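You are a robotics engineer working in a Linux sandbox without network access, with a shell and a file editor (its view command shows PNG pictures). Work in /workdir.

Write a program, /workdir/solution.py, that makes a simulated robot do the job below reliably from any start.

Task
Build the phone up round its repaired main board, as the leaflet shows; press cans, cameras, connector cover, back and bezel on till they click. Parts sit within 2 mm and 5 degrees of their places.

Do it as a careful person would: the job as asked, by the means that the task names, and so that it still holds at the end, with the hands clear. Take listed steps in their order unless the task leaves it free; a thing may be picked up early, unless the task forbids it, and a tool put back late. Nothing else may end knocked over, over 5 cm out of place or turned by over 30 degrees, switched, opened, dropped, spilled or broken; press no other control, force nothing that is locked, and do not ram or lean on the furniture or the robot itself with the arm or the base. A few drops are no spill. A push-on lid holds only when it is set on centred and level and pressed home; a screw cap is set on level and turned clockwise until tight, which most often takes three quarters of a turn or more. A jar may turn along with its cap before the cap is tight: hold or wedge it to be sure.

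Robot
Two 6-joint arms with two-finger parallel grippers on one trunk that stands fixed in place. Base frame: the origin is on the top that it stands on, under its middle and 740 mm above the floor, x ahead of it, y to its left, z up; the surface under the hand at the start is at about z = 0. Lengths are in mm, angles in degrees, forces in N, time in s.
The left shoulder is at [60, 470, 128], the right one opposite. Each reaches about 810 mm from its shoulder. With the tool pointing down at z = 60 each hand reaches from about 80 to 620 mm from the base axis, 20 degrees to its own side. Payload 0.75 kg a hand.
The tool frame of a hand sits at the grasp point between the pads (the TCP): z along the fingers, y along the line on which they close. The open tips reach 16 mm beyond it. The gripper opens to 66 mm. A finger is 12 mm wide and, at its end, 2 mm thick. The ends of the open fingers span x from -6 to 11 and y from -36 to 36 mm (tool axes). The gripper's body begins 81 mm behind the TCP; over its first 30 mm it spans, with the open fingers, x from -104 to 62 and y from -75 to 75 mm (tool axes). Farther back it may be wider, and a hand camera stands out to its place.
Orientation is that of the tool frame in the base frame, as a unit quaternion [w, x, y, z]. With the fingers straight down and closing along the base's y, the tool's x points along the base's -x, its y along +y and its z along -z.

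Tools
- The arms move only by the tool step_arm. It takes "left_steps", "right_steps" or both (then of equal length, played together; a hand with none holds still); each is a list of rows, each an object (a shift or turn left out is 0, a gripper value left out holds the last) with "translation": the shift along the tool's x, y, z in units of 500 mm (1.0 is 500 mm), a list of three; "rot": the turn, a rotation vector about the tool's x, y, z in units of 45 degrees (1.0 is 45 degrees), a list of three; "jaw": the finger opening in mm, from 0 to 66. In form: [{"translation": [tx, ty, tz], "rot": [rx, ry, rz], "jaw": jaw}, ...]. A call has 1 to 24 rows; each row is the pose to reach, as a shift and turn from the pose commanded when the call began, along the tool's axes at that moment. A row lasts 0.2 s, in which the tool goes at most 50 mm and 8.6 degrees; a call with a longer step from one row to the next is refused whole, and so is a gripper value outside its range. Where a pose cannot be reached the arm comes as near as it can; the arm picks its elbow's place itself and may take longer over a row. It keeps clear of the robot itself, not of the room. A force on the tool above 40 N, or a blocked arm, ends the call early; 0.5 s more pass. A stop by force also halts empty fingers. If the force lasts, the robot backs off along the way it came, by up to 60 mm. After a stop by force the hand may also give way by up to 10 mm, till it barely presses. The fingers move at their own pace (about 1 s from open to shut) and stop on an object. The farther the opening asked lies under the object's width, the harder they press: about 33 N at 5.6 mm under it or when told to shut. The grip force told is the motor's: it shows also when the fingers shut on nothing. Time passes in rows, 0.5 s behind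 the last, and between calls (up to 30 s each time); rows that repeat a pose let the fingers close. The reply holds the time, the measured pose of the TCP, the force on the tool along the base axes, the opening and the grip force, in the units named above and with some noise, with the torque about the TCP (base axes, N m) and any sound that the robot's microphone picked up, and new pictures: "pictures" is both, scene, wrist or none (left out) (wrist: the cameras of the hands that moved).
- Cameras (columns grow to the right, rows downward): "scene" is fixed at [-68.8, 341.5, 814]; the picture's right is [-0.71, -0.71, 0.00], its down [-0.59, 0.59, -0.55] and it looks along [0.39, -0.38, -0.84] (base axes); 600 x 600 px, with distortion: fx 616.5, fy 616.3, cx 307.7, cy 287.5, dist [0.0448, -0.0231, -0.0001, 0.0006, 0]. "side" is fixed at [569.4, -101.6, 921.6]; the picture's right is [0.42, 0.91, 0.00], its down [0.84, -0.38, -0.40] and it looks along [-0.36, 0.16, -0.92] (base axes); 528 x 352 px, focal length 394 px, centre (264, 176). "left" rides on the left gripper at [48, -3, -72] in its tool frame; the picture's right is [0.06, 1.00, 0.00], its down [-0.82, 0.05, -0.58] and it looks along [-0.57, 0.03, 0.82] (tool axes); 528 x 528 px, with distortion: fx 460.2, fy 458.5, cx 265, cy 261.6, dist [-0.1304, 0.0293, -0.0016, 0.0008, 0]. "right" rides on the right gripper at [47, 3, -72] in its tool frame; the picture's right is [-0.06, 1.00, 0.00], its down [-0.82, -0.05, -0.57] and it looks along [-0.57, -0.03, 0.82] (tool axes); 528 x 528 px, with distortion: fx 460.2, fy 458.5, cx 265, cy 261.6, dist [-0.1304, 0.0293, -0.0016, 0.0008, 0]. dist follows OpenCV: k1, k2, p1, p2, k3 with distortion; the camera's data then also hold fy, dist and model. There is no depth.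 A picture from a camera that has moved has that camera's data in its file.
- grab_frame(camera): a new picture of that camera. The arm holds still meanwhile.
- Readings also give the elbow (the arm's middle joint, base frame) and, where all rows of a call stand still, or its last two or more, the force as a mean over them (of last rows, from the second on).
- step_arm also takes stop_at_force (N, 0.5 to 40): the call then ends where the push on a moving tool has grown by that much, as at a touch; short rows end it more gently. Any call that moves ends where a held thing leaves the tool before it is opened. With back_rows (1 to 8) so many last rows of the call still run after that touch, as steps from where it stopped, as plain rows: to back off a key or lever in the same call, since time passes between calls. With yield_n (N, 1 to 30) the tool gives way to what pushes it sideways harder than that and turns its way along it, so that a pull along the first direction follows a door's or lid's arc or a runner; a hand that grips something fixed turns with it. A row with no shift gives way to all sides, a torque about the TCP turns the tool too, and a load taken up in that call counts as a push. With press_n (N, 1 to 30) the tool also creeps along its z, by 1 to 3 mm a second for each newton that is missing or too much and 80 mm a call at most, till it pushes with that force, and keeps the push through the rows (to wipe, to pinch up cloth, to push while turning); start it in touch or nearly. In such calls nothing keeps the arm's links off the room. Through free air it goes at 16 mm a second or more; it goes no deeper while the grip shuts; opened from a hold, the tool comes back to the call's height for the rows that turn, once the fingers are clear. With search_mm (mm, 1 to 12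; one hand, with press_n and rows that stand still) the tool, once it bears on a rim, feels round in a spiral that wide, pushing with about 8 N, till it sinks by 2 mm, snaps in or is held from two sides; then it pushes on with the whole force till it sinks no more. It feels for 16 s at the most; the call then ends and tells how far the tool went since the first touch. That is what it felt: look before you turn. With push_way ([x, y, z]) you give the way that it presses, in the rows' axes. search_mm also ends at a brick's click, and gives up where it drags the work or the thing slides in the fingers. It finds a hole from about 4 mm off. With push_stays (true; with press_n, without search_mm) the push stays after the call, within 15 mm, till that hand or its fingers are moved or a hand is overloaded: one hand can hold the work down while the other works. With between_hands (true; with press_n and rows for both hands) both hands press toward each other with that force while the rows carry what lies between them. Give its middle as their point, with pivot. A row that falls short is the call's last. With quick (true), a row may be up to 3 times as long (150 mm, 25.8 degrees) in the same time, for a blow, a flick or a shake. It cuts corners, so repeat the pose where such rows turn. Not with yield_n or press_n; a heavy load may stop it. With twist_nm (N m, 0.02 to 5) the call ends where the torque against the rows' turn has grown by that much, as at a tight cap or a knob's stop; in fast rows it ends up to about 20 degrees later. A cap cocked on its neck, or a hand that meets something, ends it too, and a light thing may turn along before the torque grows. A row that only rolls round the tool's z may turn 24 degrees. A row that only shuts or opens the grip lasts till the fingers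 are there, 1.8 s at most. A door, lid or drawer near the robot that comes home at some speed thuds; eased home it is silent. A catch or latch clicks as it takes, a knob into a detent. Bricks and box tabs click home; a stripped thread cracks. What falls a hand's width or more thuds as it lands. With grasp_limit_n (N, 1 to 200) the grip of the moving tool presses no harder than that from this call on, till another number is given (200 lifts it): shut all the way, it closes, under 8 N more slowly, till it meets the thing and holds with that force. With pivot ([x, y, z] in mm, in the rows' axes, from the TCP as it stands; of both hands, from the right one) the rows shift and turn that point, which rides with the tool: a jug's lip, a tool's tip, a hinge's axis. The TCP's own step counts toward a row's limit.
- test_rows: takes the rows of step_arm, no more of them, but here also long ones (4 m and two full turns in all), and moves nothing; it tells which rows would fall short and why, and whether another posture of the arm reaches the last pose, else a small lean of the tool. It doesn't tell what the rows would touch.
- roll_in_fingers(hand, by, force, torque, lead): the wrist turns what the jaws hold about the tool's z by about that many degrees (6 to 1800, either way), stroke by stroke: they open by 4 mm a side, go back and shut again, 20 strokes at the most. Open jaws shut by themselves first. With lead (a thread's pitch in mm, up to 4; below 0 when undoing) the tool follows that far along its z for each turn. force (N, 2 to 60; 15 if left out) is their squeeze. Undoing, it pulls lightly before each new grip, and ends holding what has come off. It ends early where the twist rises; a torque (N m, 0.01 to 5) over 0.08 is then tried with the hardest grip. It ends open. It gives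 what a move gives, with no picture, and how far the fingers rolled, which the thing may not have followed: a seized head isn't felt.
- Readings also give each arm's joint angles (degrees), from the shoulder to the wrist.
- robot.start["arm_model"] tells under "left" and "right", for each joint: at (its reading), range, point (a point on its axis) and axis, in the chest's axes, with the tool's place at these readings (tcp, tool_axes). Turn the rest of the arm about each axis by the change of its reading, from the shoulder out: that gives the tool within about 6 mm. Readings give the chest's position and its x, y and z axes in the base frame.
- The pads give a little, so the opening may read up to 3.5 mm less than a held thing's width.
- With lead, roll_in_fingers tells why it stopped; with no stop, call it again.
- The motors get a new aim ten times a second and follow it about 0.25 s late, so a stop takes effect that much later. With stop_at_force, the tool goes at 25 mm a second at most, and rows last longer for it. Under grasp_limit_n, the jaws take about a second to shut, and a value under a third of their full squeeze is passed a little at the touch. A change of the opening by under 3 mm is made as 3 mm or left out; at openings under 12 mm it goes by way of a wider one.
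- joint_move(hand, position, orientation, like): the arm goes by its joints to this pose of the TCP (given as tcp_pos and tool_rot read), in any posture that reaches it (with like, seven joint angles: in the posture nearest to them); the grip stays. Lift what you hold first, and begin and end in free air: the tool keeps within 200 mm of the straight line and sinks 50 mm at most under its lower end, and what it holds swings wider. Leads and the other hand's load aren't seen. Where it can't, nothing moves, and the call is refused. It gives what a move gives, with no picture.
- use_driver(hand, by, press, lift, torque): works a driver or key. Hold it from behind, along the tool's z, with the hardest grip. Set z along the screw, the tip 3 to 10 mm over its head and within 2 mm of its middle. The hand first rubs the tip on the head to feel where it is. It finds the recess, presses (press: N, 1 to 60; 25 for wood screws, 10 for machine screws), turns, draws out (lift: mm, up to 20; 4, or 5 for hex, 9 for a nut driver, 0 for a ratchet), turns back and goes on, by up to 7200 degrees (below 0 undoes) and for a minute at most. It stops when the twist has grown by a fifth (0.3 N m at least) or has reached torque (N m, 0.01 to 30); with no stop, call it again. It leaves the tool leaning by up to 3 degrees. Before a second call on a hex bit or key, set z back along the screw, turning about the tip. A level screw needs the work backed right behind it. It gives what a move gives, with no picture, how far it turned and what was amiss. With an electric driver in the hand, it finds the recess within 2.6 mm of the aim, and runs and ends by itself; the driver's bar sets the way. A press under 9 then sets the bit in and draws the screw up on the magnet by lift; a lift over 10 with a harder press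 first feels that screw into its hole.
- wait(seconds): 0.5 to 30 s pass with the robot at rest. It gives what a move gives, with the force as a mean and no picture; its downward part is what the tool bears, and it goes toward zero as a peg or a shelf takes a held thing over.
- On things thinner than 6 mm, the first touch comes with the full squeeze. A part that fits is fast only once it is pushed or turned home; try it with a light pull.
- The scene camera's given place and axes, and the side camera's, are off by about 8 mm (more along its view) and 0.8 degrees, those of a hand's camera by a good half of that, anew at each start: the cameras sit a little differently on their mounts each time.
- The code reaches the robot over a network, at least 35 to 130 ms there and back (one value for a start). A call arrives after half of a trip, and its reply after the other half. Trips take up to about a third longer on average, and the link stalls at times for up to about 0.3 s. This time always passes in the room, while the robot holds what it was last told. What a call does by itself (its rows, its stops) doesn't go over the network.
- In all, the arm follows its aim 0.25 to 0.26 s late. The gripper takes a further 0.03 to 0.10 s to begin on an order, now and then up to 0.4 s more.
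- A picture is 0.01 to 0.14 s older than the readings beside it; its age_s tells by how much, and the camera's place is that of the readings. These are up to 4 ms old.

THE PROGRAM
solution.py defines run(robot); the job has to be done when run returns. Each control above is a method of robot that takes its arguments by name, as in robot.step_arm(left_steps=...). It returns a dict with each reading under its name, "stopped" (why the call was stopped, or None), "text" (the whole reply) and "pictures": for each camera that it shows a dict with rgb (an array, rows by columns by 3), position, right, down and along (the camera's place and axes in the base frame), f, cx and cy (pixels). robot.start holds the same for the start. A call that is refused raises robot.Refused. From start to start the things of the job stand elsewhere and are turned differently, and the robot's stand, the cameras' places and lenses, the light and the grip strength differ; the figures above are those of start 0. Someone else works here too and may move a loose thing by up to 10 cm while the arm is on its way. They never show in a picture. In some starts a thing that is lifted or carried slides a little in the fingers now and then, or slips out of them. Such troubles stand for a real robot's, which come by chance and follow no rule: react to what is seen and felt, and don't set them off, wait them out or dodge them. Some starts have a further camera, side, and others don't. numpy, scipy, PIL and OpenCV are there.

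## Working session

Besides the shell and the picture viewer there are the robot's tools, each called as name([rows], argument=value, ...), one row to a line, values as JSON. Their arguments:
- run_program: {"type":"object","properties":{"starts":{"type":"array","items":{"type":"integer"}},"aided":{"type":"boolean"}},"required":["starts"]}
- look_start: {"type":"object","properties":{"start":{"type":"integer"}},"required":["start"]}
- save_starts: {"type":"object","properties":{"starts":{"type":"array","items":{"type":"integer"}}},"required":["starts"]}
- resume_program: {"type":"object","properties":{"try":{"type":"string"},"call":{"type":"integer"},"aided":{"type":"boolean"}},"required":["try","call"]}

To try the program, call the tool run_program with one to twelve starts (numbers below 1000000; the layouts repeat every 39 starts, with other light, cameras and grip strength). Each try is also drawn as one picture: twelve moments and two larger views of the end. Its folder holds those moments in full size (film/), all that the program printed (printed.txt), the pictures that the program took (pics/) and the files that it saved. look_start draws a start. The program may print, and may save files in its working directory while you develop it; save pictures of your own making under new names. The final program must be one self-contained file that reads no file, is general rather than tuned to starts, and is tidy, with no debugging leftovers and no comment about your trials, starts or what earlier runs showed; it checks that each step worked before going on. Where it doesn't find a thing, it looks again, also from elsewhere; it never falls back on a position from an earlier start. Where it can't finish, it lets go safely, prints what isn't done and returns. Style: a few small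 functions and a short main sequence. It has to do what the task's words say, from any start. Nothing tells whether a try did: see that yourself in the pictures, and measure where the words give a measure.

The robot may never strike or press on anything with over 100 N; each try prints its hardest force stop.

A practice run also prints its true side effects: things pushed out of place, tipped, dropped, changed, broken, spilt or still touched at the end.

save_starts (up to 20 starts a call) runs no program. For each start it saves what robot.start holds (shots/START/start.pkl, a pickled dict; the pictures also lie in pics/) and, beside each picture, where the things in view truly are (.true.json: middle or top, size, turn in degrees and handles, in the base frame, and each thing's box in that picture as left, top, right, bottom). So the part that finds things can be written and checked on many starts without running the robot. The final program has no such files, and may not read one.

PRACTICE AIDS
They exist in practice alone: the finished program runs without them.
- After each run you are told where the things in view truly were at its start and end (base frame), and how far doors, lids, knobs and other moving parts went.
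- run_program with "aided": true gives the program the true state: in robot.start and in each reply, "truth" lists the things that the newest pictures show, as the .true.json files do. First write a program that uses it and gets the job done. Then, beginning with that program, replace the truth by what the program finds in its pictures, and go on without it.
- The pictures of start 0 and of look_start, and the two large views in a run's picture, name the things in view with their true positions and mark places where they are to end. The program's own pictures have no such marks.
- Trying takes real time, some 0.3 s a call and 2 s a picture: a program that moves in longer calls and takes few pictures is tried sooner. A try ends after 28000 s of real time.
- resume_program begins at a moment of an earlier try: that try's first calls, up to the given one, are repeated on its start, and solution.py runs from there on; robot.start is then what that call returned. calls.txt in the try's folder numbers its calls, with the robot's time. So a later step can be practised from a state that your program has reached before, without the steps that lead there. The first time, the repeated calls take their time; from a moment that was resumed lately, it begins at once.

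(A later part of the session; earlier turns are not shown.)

run_program(starts=[1,3,7,20,23,24,25,30,33,36], aided=true)

```text
start 1: the program ran to its end; ended at 164 s after 110 calls; force stops 0; side effects: none; picture: runs/046_start1/film.png
truly, at the start (base frame, mm): repaired main board middle [245.0, 223.0, 16.0], turned -103.0 degrees; phone earpiece middle [344.0, 116.0, 15.0], turned -103.0 degrees; coin motor middle [227.0, 145.0, 15.0], turned -103.0 degrees; loudspeaker box middle [416.0, 190.0, 16.0], turned -103.0 degrees; small charging board middle [401.0, 121.0, 15.0], turned -103.0 degrees; flat phone battery middle [242.0, -165.0, 15.0], turned -102.0 degrees; charging coil plate middle [320.0, -182.0, 13.0], turned -102.0 degrees; sim card carrier middle [406.0, -188.0, 15.0], turned -102.0 degrees; large shield can middle [310.0, 218.0, 14.0], turned -103.0 degrees; small shield can middle [300.0, 174.0, 14.0], turned -103.0 degrees; connector cover middle [290.0, 128.0, 14.0], turned -103.0 degrees; large camera middle [364.0, 206.0, 15.0], turned -103.0 degrees; small camera middle [354.0, 163.0, 15.0], turned -103.0 degrees; teal phone back middle [271.0, -269.0, 14.0], turned -102.0 degrees; camera bezel middle [396.0, -259.0, 14.0], turned -102.0 degrees; open phone frame middle [308.0, 0.0, 27.0], turned -90.0 degrees
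truly, at the end (base frame, mm): repaired main board middle [245.0, 223.0, 16.0], turned -103.0 degrees; phone earpiece middle [344.0, 116.0, 15.0], turned -103.0 degrees; coin motor middle [227.0, 145.0, 15.0], turned -103.0 degrees; loudspeaker box middle [416.0, 190.0, 16.0], turned -103.0 degrees; small charging board middle [401.0, 121.0, 15.0], turned -103.0 degrees; flat phone battery middle [242.0, -165.0, 15.0], turned -102.0 degrees; charging coil plate middle [320.0, -182.0, 13.0], turned -102.0 degrees; sim card carrier middle [406.0, -188.0, 15.0], turned -102.0 degrees; large shield can middle [310.0, 218.0, 14.0], turned -103.0 degrees; small shield can middle [300.0, 174.0, 14.0], turned -103.0 degrees; connector cover middle [290.0, 128.0, 14.0], turned -103.0 degrees; large camera middle [364.0, 206.0, 15.0], turned -103.0 degrees; small camera middle [354.0, 163.0, 15.0], turned -103.0 degrees; teal phone back middle [308.0, 0.0, 32.0], turned -90.0 degrees; camera bezel middle [396.0, -259.0, 14.0], turned -102.0 degrees; black spacer middle [293.0, -477.0, 10.0], turned -90.0 degrees
SET back [ 0.86 -0.27  0.    0.    0.   -0.66] [-0.31  0.31  1.01  0.12  0.19 -0.43] [([308.0, 0.0, 33.0], -91.0, 0)]
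DONE back t=159 [([308.0, 0.0, 32.0], -90.0, 0)]
The phone is built up.

start 3: the program ran to its end; ended at 148 s after 96 calls; force stops 0; side effects: none; picture: runs/046_start3/film.png
truly, at the start (base frame, mm): repaired main board middle [154.0, 217.0, 16.0], turned -116.0 degrees; phone earpiece middle [225.0, 89.0, 15.0], turned -116.0 degrees; coin motor middle [119.0, 145.0, 15.0], turned -116.0 degrees; loudspeaker box middle [313.0, 144.0, 16.0], turned -116.0 degrees; small charging board middle [282.0, 81.0, 15.0], turned -116.0 degrees; flat phone battery middle [246.0, -191.0, 15.0], turned -106.0 degrees; charging coil plate middle [322.0, -214.0, 13.0], turned -106.0 degrees; sim card carrier middle [407.0, -226.0, 15.0], turned -106.0 degrees; large shield can middle [217.0, 197.0, 14.0], turned -116.0 degrees; small shield can middle [197.0, 157.0, 14.0], turned -116.0 degrees; connector cover middle [176.0, 114.0, 14.0], turned -116.0 degrees; large camera middle [266.0, 173.0, 15.0], turned -116.0 degrees; small camera middle [246.0, 132.0, 15.0], turned -116.0 degrees; teal phone back middle [267.0, -296.0, 14.0], turned -106.0 degrees; camera bezel middle [392.0, -296.0, 14.0], turned -106.0 degrees; open phone frame middle [308.0, -50.0, 27.0], turned -90.0 degrees
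truly, at the end (base frame, mm): repaired main board middle [154.0, 217.0, 16.0], turned -116.0 degrees; phone earpiece middle [225.0, 89.0, 15.0], turned -116.0 degrees; coin motor middle [119.0, 145.0, 15.0], turned -116.0 degrees; loudspeaker box middle [313.0, 144.0, 16.0], turned -116.0 degrees; small charging board middle [282.0, 81.0, 15.0], turned -116.0 degrees; flat phone battery middle [246.0, -191.0, 15.0], turned -106.0 degrees; charging coil plate middle [322.0, -214.0, 13.0], turned -106.0 degrees; sim card carrier middle [407.0, -226.0, 15.0], turned -106.0 degrees; large shield can middle [217.0, 197.0, 14.0], turned -116.0 degrees; small shield can middle [197.0, 157.0, 14.0], turned -116.0 degrees; connector cover middle [176.0, 114.0, 14.0], turned -116.0 degrees; large camera middle [266.0, 173.0, 15.0], turned -116.0 degrees; small camera middle [246.0, 132.0, 15.0], turned -116.0 degrees; teal phone back middle [308.0, -50.0, 32.0], turned -90.0 degrees; camera bezel middle [392.0, -296.0, 14.0], turned -106.0 degrees; wide parts board middle [308.0, -262.0, 7.0], turned -106.0 degrees
SET back [1.57 1.14 0.   0.   0.   0.64] [ 0.23 -0.    0.92  0.16  0.1   0.63] [([308.0, -50.0, 33.0], -89.0, 0)]
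DONE back t=143 [([308.0, -50.0, 32.0], -90.0, 0)]
The phone is built up.

start 7: the program ran to its end; ended at 315 s after 190 calls; force stops 0; side effects: none; picture: runs/046_start7/film.png
truly, at the start (base frame, mm): repaired main board middle [219.0, 160.0, 16.0], turned -95.0 degrees; phone earpiece middle [331.0, 68.0, 15.0], turned -95.0 degrees; loudspeaker box middle [393.0, 151.0, 16.0], turned -95.0 degrees; small charging board middle [388.0, 81.0, 15.0], turned -95.0 degrees; flat phone battery middle [216.0, -193.0, 15.0], turned -102.0 degrees; charging coil plate middle [295.0, -209.0, 13.0], turned -102.0 degrees; sim card carrier middle [380.0, -215.0, 15.0], turned -102.0 degrees; large shield can middle [284.0, 165.0, 14.0], turned -95.0 degrees; small shield can middle [281.0, 120.0, 14.0], turned -95.0 degrees; connector cover middle [277.0, 72.0, 14.0], turned -95.0 degrees; large camera middle [339.0, 160.0, 15.0], turned -95.0 degrees; small camera middle [335.0, 115.0, 15.0], turned -95.0 degrees; teal phone back middle [246.0, -296.0, 14.0], turned -102.0 degrees; camera bezel middle [370.0, -287.0, 14.0], turned -102.0 degrees; open phone frame middle [358.0, -50.0, 27.0], turned -90.0 degrees; small parts board middle [300.0, 118.0, 7.0], turned -95.0 degrees
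truly, at the end (base frame, mm): repaired main board middle [219.0, 160.0, 16.0], turned -95.0 degrees; phone earpiece middle [331.0, 68.0, 15.0], turned -95.0 degrees; coin motor middle [212.0, 80.0, 15.0], turned -95.0 degrees; loudspeaker box middle [393.0, 151.0, 16.0], turned -95.0 degrees; small charging board middle [388.0, 81.0, 15.0], turned -95.0 degrees; flat phone battery middle [216.0, -193.0, 15.0], turned -102.0 degrees; charging coil plate middle [295.0, -209.0, 13.0], turned -102.0 degrees; sim card carrier middle [380.0, -215.0, 15.0], turned -102.0 degrees; large shield can middle [284.0, 165.0, 14.0], turned -95.0 degrees; small shield can middle [281.0, 120.0, 14.0], turned -95.0 degrees; connector cover middle [277.0, 72.0, 14.0], turned -95.0 degrees; large camera middle [339.0, 160.0, 15.0], turned -95.0 degrees; small camera middle [335.0, 115.0, 15.0], turned -95.0 degrees; teal phone back middle [358.0, -50.0, 32.0], turned -90.0 degrees; camera bezel middle [370.0, -287.0, 14.0], turned -102.0 degrees; wide parts board middle [284.0, -258.0, 7.0], turned -102.0 degrees
BAD placed back on frame [ 1.02  1.42  0.78  0.26  0.39 -0.14]
SET back [-1.4  -1.32  0.    0.    0.   -7.27] [-0.21 -0.04  0.98  0.28  0.37 -7.41] [([358.0, -50.0, 33.0], -98.0, 0)]
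regrip back 61.8 [ 0.36  1.41 -0.23]
regrip back 61.4 [ 1.36  1.55 -0.27]
back: stopped in row 2 (right hand): the held thing left the tool
back: the back is not where it should be
confirm back False [ 245. -295.   13.] -> [ 245.2 -295.1   12.9] tilt 0 t=216
confirm back True [358. -49.  32.] -> [357.5 -49.2  31.8] tilt 1 t=270
DONE back t=311 [([358.0, -50.0, 32.0], -90.0, 0)]
The phone is built up.

start 20: the program ran to its end; ended at 283 s after 188 calls; force stops 0; side effects: none; picture: runs/046_start20/film.png
truly, at the start (base frame, mm): repaired main board middle [200.0, 190.0, 16.0], turned -75.0 degrees; phone earpiece middle [337.0, 140.0, 15.0], turned -75.0 degrees; coin motor middle [221.0, 113.0, 15.0], turned -75.0 degrees; loudspeaker box middle [368.0, 239.0, 16.0], turned -75.0 degrees; small charging board middle [386.0, 172.0, 15.0], turned -75.0 degrees; flat phone battery middle [235.0, -222.0, 15.0], turned -57.0 degrees; charging coil plate middle [302.0, -178.0, 13.0], turned -57.0 degrees; sim card carrier middle [367.0, -122.0, 15.0], turned -57.0 degrees; large shield can middle [261.0, 216.0, 14.0], turned -75.0 degrees; small shield can middle [272.0, 173.0, 14.0], turned -75.0 degrees; connector cover middle [284.0, 126.0, 14.0], turned -75.0 degrees; large camera middle [314.0, 230.0, 15.0], turned -75.0 degrees; small camera middle [325.0, 187.0, 15.0], turned -75.0 degrees; teal phone back middle [328.0, -274.0, 14.0], turned -57.0 degrees; camera bezel middle [410.0, -180.0, 14.0], turned -57.0 degrees; open phone frame middle [358.0, 0.0, 27.0], turned -90.0 degrees
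truly, at the end (base frame, mm): repaired main board middle [200.0, 190.0, 16.0], turned -75.0 degrees; phone earpiece middle [337.0, 140.0, 15.0], turned -75.0 degrees; coin motor middle [221.0, 113.0, 15.0], turned -75.0 degrees; loudspeaker box middle [368.0, 239.0, 16.0], turned -75.0 degrees; small charging board middle [386.0, 172.0, 15.0], turned -75.0 degrees; flat phone battery middle [235.0, -222.0, 15.0], turned -57.0 degrees; charging coil plate middle [302.0, -178.0, 13.0], turned -57.0 degrees; sim card carrier middle [367.0, -122.0, 15.0], turned -57.0 degrees; large shield can middle [261.0, 216.0, 14.0], turned -75.0 degrees; small shield can middle [272.0, 173.0, 14.0], turned -75.0 degrees; connector cover middle [284.0, 126.0, 14.0], turned -75.0 degrees; large camera middle [314.0, 230.0, 15.0], turned -75.0 degrees; small camera middle [325.0, 187.0, 15.0], turned -75.0 degrees; teal phone back middle [358.0, 0.0, 32.0], turned -90.0 degrees; camera bezel middle [410.0, -180.0, 14.0], turned -57.0 degrees; small heat pad middle [275.0, -503.0, 10.0], turned -90.0 degrees
BAD placed back on frame [ 0.08 -0.1   0.71  0.14  0.11 -0.04]
SET back [ 1.27  4.98  0.    0.    0.   -2.54] [ 1.34  4.87  0.91  0.14  0.11 -2.58] [([363.0, -2.0, 33.0], -93.0, 0)]
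BAD dragged back right [ 0.03 -0.56  0.72  0.1   0.49 -2.21]
drag back right [ 1.34  4.87  0.91  0.14  0.11 -2.58] -> [ 0.03 -0.56  0.72  0.1   0.49 -2.21] t=100-147 [([357.0, 0.0, 33.0], -93.0, 0)]
back: stopped in row 5 (right hand): the held thing left the tool
confirm back True [355.   1.  32.] -> [354.8   1.3  31.5] tilt 0 t=232
DONE back t=278 [([358.0, 0.0, 32.0], -90.0, 0)]
The phone is built up.

start 23: the program ran to its end; ended at 246 s after 156 calls; force stops 0; side effects: none; picture: runs/046_start23/film.png
truly, at the start (base frame, mm): repaired main board middle [169.0, 204.0, 16.0], turned -108.0 degrees; phone earpiece middle [258.0, 88.0, 15.0], turned -108.0 degrees; coin motor middle [145.0, 127.0, 15.0], turned -108.0 degrees; loudspeaker box middle [338.0, 155.0, 16.0], turned -108.0 degrees; small charging board middle [316.0, 88.0, 15.0], turned -108.0 degrees; flat phone battery middle [259.0, -178.0, 15.0], turned -93.0 degrees; charging coil plate middle [339.0, -182.0, 13.0], turned -93.0 degrees; sim card carrier middle [424.0, -174.0, 15.0], turned -93.0 degrees; large shield can middle [234.0, 193.0, 14.0], turned -108.0 degrees; small shield can middle [221.0, 150.0, 14.0], turned -108.0 degrees; connector cover middle [206.0, 105.0, 14.0], turned -108.0 degrees; large camera middle [287.0, 176.0, 15.0], turned -108.0 degrees; small camera middle [273.0, 133.0, 15.0], turned -108.0 degrees; teal phone back middle [305.0, -275.0, 14.0], turned -93.0 degrees; camera bezel middle [426.0, -246.0, 14.0], turned -93.0 degrees; open phone frame middle [358.0, -50.0, 27.0], turned -90.0 degrees
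truly, at the end (base frame, mm): repaired main board middle [169.0, 204.0, 16.0], turned -108.0 degrees; phone earpiece middle [258.0, 88.0, 15.0], turned -108.0 degrees; coin motor middle [145.0, 127.0, 15.0], turned -108.0 degrees; loudspeaker box middle [338.0, 155.0, 16.0], turned -108.0 degrees; small charging board middle [316.0, 88.0, 15.0], turned -108.0 degrees; flat phone battery middle [259.0, -178.0, 15.0], turned -93.0 degrees; charging coil plate middle [339.0, -182.0, 13.0], turned -93.0 degrees; sim card carrier middle [424.0, -174.0, 15.0], turned -93.0 degrees; large shield can middle [234.0, 193.0, 14.0], turned -108.0 degrees; small shield can middle [221.0, 150.0, 14.0], turned -108.0 degrees; connector cover middle [206.0, 105.0, 14.0], turned -108.0 degrees; large camera middle [287.0, 176.0, 15.0], turned -108.0 degrees; small camera middle [273.0, 133.0, 15.0], turned -108.0 degrees; teal phone back middle [358.0, -50.0, 32.0], turned -90.0 degrees; camera bezel middle [426.0, -246.0, 14.0], turned -93.0 degrees; wide parts board middle [337.0, -232.0, 7.0], turned -93.0 degrees
BAD placed back on frame [ 0.08  0.26  0.92  0.18  0.2  -0.37]
SET back [-0.36 -0.29  0.    0.    0.    1.68] [-0.29 -0.03  1.12  0.18  0.2   1.3 ] [([358.0, -50.0, 33.0], -89.0, 0)]
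back: stopped in row 2 (right hand): the held thing left the tool
back: stopped in row 3 (right hand): the held thing left the tool
confirm back True [361. -51.  32.] -> [361.1 -51.4  31.3] tilt 1 t=200
DONE back t=241 [([358.0, -50.0, 32.0], -90.0, 0)]
The phone is built up.

start 24: the program ran to its end; ended at 239 s after 161 calls; force stops 0; side effects: none; picture: runs/046_start24/film.png
truly, at the start (base frame, mm): repaired main board middle [184.0, 196.0, 16.0], turned -106.0 degrees; phone earpiece middle [277.0, 84.0, 15.0], turned -106.0 degrees; coin motor middle [162.0, 119.0, 15.0], turned -106.0 degrees; loudspeaker box middle [354.0, 154.0, 16.0], turned -106.0 degrees; small charging board middle [335.0, 87.0, 15.0], turned -106.0 degrees; flat phone battery middle [188.0, -193.0, 15.0], turned -98.0 degrees; charging coil plate middle [267.0, -205.0, 13.0], turned -98.0 degrees; sim card carrier middle [353.0, -206.0, 15.0], turned -98.0 degrees; large shield can middle [249.0, 188.0, 14.0], turned -106.0 degrees; small shield can middle [237.0, 145.0, 14.0], turned -106.0 degrees; connector cover middle [224.0, 99.0, 14.0], turned -106.0 degrees; large camera middle [302.0, 174.0, 15.0], turned -106.0 degrees; small camera middle [290.0, 130.0, 15.0], turned -106.0 degrees; teal phone back middle [224.0, -295.0, 14.0], turned -98.0 degrees; camera bezel middle [347.0, -278.0, 14.0], turned -98.0 degrees; open phone frame middle [308.0, -50.0, 27.0], turned -90.0 degrees
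truly, at the end (base frame, mm): repaired main board middle [184.0, 196.0, 16.0], turned -106.0 degrees; phone earpiece middle [277.0, 84.0, 15.0], turned -106.0 degrees; coin motor middle [162.0, 119.0, 15.0], turned -106.0 degrees; loudspeaker box middle [354.0, 154.0, 16.0], turned -106.0 degrees; small charging board middle [335.0, 87.0, 15.0], turned -106.0 degrees; flat phone battery middle [188.0, -193.0, 15.0], turned -98.0 degrees; charging coil plate middle [267.0, -205.0, 13.0], turned -98.0 degrees; sim card carrier middle [353.0, -206.0, 15.0], turned -98.0 degrees; large shield can middle [249.0, 188.0, 14.0], turned -106.0 degrees; small shield can middle [237.0, 145.0, 14.0], turned -106.0 degrees; connector cover middle [224.0, 99.0, 14.0], turned -106.0 degrees; large camera middle [302.0, 174.0, 15.0], turned -106.0 degrees; small camera middle [290.0, 130.0, 15.0], turned -106.0 degrees; teal phone back middle [308.0, -50.0, 32.0], turned -90.0 degrees; camera bezel middle [347.0, -278.0, 14.0], turned -98.0 degrees; wide parts board middle [260.0, -255.0, 7.0], turned -98.0 degrees
BAD placed back on frame [ 0.38 -0.1   0.67  0.17  0.22  0.08]
SET back [11.8  -6.13  0.    0.    0.    6.12] [12.2  -6.19  0.87  0.15  0.23  6.19] [([302.0, -62.0, 33.0], -84.0, 0)]
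BAD dragged back right [-0.25  0.56  0.83 -0.02  0.3   2.5 ]
drag back right [12.2  -6.19  0.87  0.15  0.23  6.19] -> [-0.25  0.56  0.83 -0.02  0.3   2.5 ] t=97-146 [([308.0, -50.0, 33.0], -88.0, 0)]
square back right [-0.25  0.56  0.83 -0.02  0.3   2.5 ] -> [-0.04 -0.06  0.79  0.17  0.21  0.09] t=146-196 [([308.0, -50.0, 33.0], -90.0, 0)]
DONE back t=234 [([308.0, -50.0, 32.0], -90.0, 0)]
The phone is built up.

start 25: the program ran to its end; ended at 195 s after 125 calls; force stops 0; side effects: none; picture: runs/046_start25/film.png
truly, at the start (base frame, mm): repaired main board middle [255.0, 249.0, 16.0], turned -110.0 degrees; phone earpiece middle [340.0, 130.0, 15.0], turned -110.0 degrees; coin motor middle [228.0, 173.0, 15.0], turned -110.0 degrees; loudspeaker box middle [422.0, 195.0, 16.0], turned -110.0 degrees; small charging board middle [398.0, 129.0, 15.0], turned -110.0 degrees; flat phone battery middle [260.0, -222.0, 15.0], turned -69.0 degrees; charging coil plate middle [334.0, -193.0, 13.0], turned -69.0 degrees; sim card carrier middle [409.0, -151.0, 15.0], turned -69.0 degrees; large shield can middle [320.0, 236.0, 14.0], turned -110.0 degrees; small shield can middle [305.0, 194.0, 14.0], turned -110.0 degrees; connector cover middle [289.0, 149.0, 14.0], turned -110.0 degrees; large camera middle [372.0, 218.0, 15.0], turned -110.0 degrees; small camera middle [357.0, 175.0, 15.0], turned -110.0 degrees; teal phone back middle [341.0, -293.0, 14.0], turned -69.0 degrees; camera bezel middle [440.0, -216.0, 14.0], turned -69.0 degrees; open phone frame middle [358.0, 0.0, 27.0], turned -90.0 degrees
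truly, at the end (base frame, mm): repaired main board middle [255.0, 249.0, 16.0], turned -110.0 degrees; loudspeaker box middle [422.0, 195.0, 16.0], turned -110.0 degrees; small charging board middle [398.0, 129.0, 15.0], turned -110.0 degrees; flat phone battery middle [260.0, -222.0, 15.0], turned -69.0 degrees; charging coil plate middle [334.0, -193.0, 13.0], turned -69.0 degrees; sim card carrier middle [409.0, -151.0, 15.0], turned -69.0 degrees; large shield can middle [320.0, 236.0, 14.0], turned -110.0 degrees; small shield can middle [305.0, 194.0, 14.0], turned -110.0 degrees; connector cover middle [289.0, 149.0, 14.0], turned -110.0 degrees; large camera middle [372.0, 218.0, 15.0], turned -110.0 degrees; teal phone back middle [358.0, 0.0, 32.0], turned -90.0 degrees; camera bezel middle [440.0, -216.0, 14.0], turned -69.0 degrees; small heat pad middle [275.0, -503.0, 10.0], turned -90.0 degrees; black spacer middle [343.0, -477.0, 10.0], turned -90.0 degrees; thumb nut middle [391.0, -477.0, 12.0], turned -90.0 degrees; wide parts board middle [353.0, -240.0, 7.0], turned -69.0 degrees
BAD placed back on frame [-0.14 -1.47  0.77  0.   -0.26 -0.35]
SET back [ 0.06  1.48  0.    0.    0.   -1.26] [-0.12  0.01  0.97  0.   -0.26 -1.61] [([358.0, 0.0, 33.0], -92.0, 0)]
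square back right [-0.12  0.01  0.97  0.   -0.26 -1.61] -> [ 0.17 -0.44  0.89  0.11  0.06  0.05] t=102-141 [([358.0, 0.0, 33.0], -90.0, 0)]
DONE back t=190 [([358.0, 0.0, 32.0], -90.0, 0)]
The phone is built up.

start 30: the program ran to its end; ended at 199 s after 125 calls; force stops 0; side effects: none; picture: runs/046_start30/film.png
truly, at the start (base frame, mm): repaired main board middle [180.0, 172.0, 16.0], turned -90.0 degrees; phone earpiece middle [299.0, 88.0, 15.0], turned -90.0 degrees; coin motor middle [179.0, 92.0, 15.0], turned -90.0 degrees; loudspeaker box middle [355.0, 176.0, 16.0], turned -90.0 degrees; small charging board middle [354.0, 106.0, 15.0], turned -90.0 degrees; flat phone battery middle [126.0, -196.0, 15.0], turned -86.0 degrees; charging coil plate middle [206.0, -190.0, 13.0], turned -86.0 degrees; sim card carrier middle [290.0, -172.0, 15.0], turned -86.0 degrees; large shield can middle [245.0, 182.0, 14.0], turned -90.0 degrees; small shield can middle [245.0, 137.0, 14.0], turned -90.0 degrees; connector cover middle [244.0, 89.0, 14.0], turned -90.0 degrees; large camera middle [300.0, 181.0, 15.0], turned -90.0 degrees; small camera middle [300.0, 136.0, 15.0], turned -90.0 degrees; teal phone back middle [183.0, -287.0, 14.0], turned -86.0 degrees; camera bezel middle [300.0, -243.0, 14.0], turned -86.0 degrees; open phone frame middle [308.0, -50.0, 27.0], turned -90.0 degrees
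truly, at the end (base frame, mm): repaired main board middle [180.0, 172.0, 16.0], turned -90.0 degrees; phone earpiece middle [299.0, 88.0, 15.0], turned -90.0 degrees; coin motor middle [179.0, 92.0, 15.0], turned -90.0 degrees; loudspeaker box middle [355.0, 176.0, 16.0], turned -90.0 degrees; small charging board middle [354.0, 106.0, 15.0], turned -90.0 degrees; flat phone battery middle [126.0, -196.0, 15.0], turned -86.0 degrees; charging coil plate middle [206.0, -190.0, 13.0], turned -86.0 degrees; sim card carrier middle [290.0, -172.0, 15.0], turned -86.0 degrees; large shield can middle [245.0, 182.0, 14.0], turned -90.0 degrees; small shield can middle [245.0, 137.0, 14.0], turned -90.0 degrees; connector cover middle [244.0, 89.0, 14.0], turned -90.0 degrees; large camera middle [300.0, 181.0, 15.0], turned -90.0 degrees; small camera middle [300.0, 136.0, 15.0], turned -90.0 degrees; teal phone back middle [308.0, -50.0, 32.0], turned -90.0 degrees; camera bezel middle [300.0, -243.0, 14.0], turned -86.0 degrees; wide parts board middle [210.0, -240.0, 7.0], turned -86.0 degrees
BAD placed back on frame [0.19 0.27 0.74 0.06 0.02 0.04]
SET back [-0.02 -0.21  0.    0.    0.   -1.86] [ 0.17  0.06  0.94  0.06  0.02 -1.82] [([308.0, -50.0, 33.0], -92.0, 0)]
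back: stopped in row 4 (right hand): the held thing left the tool
confirm back True [310. -50.  32.] -> [310.3 -49.8  31.5] tilt 0 t=154
DONE back t=195 [([308.0, -50.0, 32.0], -90.0, 0)]
The phone is built up.

start 33: the program ran to its end; ended at 588 s after 409 calls; force stops 0; side effects: none; picture: runs/046_start33/film.png
truly, at the start (base frame, mm): repaired main board middle [238.0, 225.0, 16.0], turned -91.0 degrees; phone earpiece middle [356.0, 139.0, 15.0], turned -91.0 degrees; coin motor middle [236.0, 145.0, 15.0], turned -91.0 degrees; loudspeaker box middle [413.0, 226.0, 16.0], turned -91.0 degrees; small charging board middle [412.0, 156.0, 15.0], turned -91.0 degrees; flat phone battery middle [230.0, -108.0, 15.0], turned -115.0 degrees; charging coil plate middle [302.0, -142.0, 13.0], turned -115.0 degrees; sim card carrier middle [384.0, -168.0, 15.0], turned -115.0 degrees; large shield can middle [304.0, 233.0, 14.0], turned -91.0 degrees; small shield can middle [303.0, 188.0, 14.0], turned -91.0 degrees; connector cover middle [301.0, 140.0, 14.0], turned -91.0 degrees; large camera middle [359.0, 232.0, 15.0], turned -91.0 degrees; small camera middle [358.0, 187.0, 15.0], turned -91.0 degrees; teal phone back middle [234.0, -215.0, 14.0], turned -115.0 degrees; camera bezel middle [358.0, -235.0, 14.0], turned -115.0 degrees; open phone frame middle [358.0, 0.0, 27.0], turned -90.0 degrees
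truly, at the end (base frame, mm): repaired main board middle [238.0, 225.0, 16.0], turned -91.0 degrees; phone earpiece middle [356.0, 139.0, 15.0], turned -91.0 degrees; coin motor middle [236.0, 145.0, 15.0], turned -91.0 degrees; loudspeaker box middle [413.0, 226.0, 16.0], turned -91.0 degrees; small charging board middle [412.0, 156.0, 15.0], turned -91.0 degrees; flat phone battery middle [230.0, -108.0, 15.0], turned -115.0 degrees; charging coil plate middle [302.0, -142.0, 13.0], turned -115.0 degrees; sim card carrier middle [384.0, -168.0, 15.0], turned -115.0 degrees; large shield can middle [304.0, 233.0, 14.0], turned -91.0 degrees; small shield can middle [303.0, 188.0, 14.0], turned -91.0 degrees; connector cover middle [301.0, 140.0, 14.0], turned -91.0 degrees; large camera middle [359.0, 232.0, 15.0], turned -91.0 degrees; small camera middle [358.0, 187.0, 15.0], turned -91.0 degrees; teal phone back middle [358.0, 0.0, 33.0], turned -89.0 degrees; camera bezel middle [358.0, -235.0, 14.0], turned -115.0 degrees; small heat pad middle [275.0, -503.0, 10.0], turned -90.0 degrees
BAD placed back on frame [ 0.07 -0.16  0.77  0.04  0.23 -0.02]
SET back [12.81 -3.7   0.    0.    0.   -0.65] [12.88 -3.86  0.97  0.04  0.23 -0.67] [([354.0, -13.0, 33.0], -91.0, 0)]
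BAD dragged back right [0.07 0.11 0.72 0.12 0.71 0.99]
drag back right [12.88 -3.86  0.97  0.04  0.23 -0.67] -> [0.07 0.11 0.72 0.12 0.71 0.99] t=98-158 [([358.0, 0.0, 33.0], -89.0, 0)]
back: stopped in row 4 (right hand): the held thing left the tool
back: the back is not where it should be
confirm back False [ 237. -216.   13.] -> [ 237.6 -216.3   13. ] tilt 0 t=243
confirm back True [361.  -2.  32.] -> [360.9  -2.1  33. ] tilt 0 t=298
back: the back cannot be gripped where it lies
confirm back True [361.  -2.  33.] -> [361.1  -2.2  32.4] tilt 0 t=320
back: the back cannot be gripped where it lies
confirm back True [361.  -2.  32.] -> [361.   -2.3  32.5] tilt 0 t=344
back: the back cannot be gripped where it lies
confirm back True [361.  -2.  32.] -> [361.   -2.4  32.5] tilt 0 t=368
back: the back cannot be gripped where it lies
confirm back True [361.  -2.  32.] -> [361.   -2.5  32.6] tilt 0 t=391
back: the back cannot be gripped where it lies
confirm back True [361.  -2.  33.] -> [361.1  -2.5  32.6] tilt 0 t=414
back: the back cannot be gripped where it lies
confirm back True [361.  -3.  33.] -> [361.1  -2.5  32.5] tilt 0 t=438
back: the back cannot be gripped where it lies
confirm back True [361.  -3.  32.] -> [361.   -2.5  32.6] tilt 0 t=461
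back: the back cannot be gripped where it lies
confirm back True [361.  -2.  33.] -> [361.2  -2.4  32.8] tilt 0 t=484
back: the back cannot be gripped where it lies
confirm back True [361.  -2.  33.] -> [361.   -2.4  32.4] tilt 0 t=507
back: the back cannot be gripped where it lies
confirm back True [361.  -2.  32.] -> [361.   -2.4  32.5] tilt 0 t=531
back: the back cannot be gripped where it lies
confirm back True [361.  -2.  33.] -> [361.1  -2.4  32.5] tilt 0 t=555
back: the back cannot be gripped where it lies
confirm back True [361.  -2.  32.] -> [361.   -2.4  32.6] tilt 0 t=578
back: the back cannot be gripped where it lies
Not done, as the back would not go in: back

start 36: the program ran to its end; ended at 316 s after 201 calls; force stops 1, the hardest at 40 N; side effects: none; picture: runs/046_start36/film.png
truly, at the start (base frame, mm): repaired main board middle [268.0, 154.0, 16.0], turned -95.0 degrees; phone earpiece middle [380.0, 60.0, 15.0], turned -95.0 degrees; coin motor middle [261.0, 74.0, 15.0], turned -95.0 degrees; loudspeaker box middle [443.0, 143.0, 16.0], turned -95.0 degrees; small charging board middle [437.0, 73.0, 15.0], turned -95.0 degrees; flat phone battery middle [282.0, -199.0, 15.0], turned -110.0 degrees; charging coil plate middle [357.0, -226.0, 13.0], turned -110.0 degrees; sim card carrier middle [441.0, -244.0, 15.0], turned -110.0 degrees; large shield can middle [334.0, 158.0, 14.0], turned -95.0 degrees; small shield can middle [330.0, 113.0, 14.0], turned -95.0 degrees; connector cover middle [325.0, 65.0, 14.0], turned -95.0 degrees; large camera middle [389.0, 153.0, 15.0], turned -95.0 degrees; small camera middle [385.0, 108.0, 15.0], turned -95.0 degrees; teal phone back middle [296.0, -306.0, 14.0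], turned -110.0 degrees; camera bezel middle [421.0, -313.0, 14.0], turned -110.0 degrees; open phone frame middle [358.0, -50.0, 27.0], turned -90.0 degrees
truly, at the end (base frame, mm): repaired main board middle [268.0, 154.0, 16.0], turned -95.0 degrees; phone earpiece middle [380.0, 60.0, 15.0], turned -95.0 degrees; coin motor middle [261.0, 74.0, 15.0], turned -95.0 degrees; loudspeaker box middle [443.0, 143.0, 16.0], turned -95.0 degrees; small charging board middle [437.0, 73.0, 15.0], turned -95.0 degrees; flat phone battery middle [282.0, -199.0, 15.0], turned -110.0 degrees; charging coil plate middle [357.0, -226.0, 13.0], turned -110.0 degrees; sim card carrier middle [441.0, -244.0, 15.0], turned -110.0 degrees; large shield can middle [334.0, 158.0, 14.0], turned -95.0 degrees; small shield can middle [330.0, 113.0, 14.0], turned -95.0 degrees; connector cover middle [325.0, 65.0, 14.0], turned -95.0 degrees; large camera middle [389.0, 153.0, 15.0], turned -95.0 degrees; small camera middle [385.0, 108.0, 15.0], turned -95.0 degrees; teal phone back middle [358.0, -50.0, 32.0], turned -90.0 degrees; camera bezel middle [421.0, -313.0, 14.0], turned -110.0 degrees; wide parts board middle [340.0, -273.0, 7.0], turned -110.0 degrees
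BAD placed back on frame [ 0.23  0.13  0.86  0.08 -0.13 -0.17]
SET back [-7.54 -1.33  0.    0.    0.   -8.11] [-7.29 -1.23  1.06  0.07 -0.13 -8.27] [([357.0, -43.0, 33.0], -98.0, 0)]
BAD dragged back right [ 0.17 -0.21  0.8   0.25  0.27 -7.04]
drag back right [-7.29 -1.23  1.06  0.07 -0.13 -8.27] -> [ 0.17 -0.21  0.8   0.25  0.27 -7.04] t=98-148 [([358.0, -51.0, 33.0], -97.0, 0)]
back: stopped in row 7 (right hand): the held thing left the tool
confirm back True [362. -51.  32.] -> [362.5 -51.3  31.7] tilt 1 t=216
BAD pressed back right [24, 67, 0] [-0.33  0.02  0.41  0.42 -0.45 -0.37]
back: stopped in row 3 (right hand): the force on the tool passed its limit at 40 N (the readings are from after the stop)
DONE back t=311 [([358.0, -50.0, 32.0], -90.0, 0)]
The phone is built up.
```

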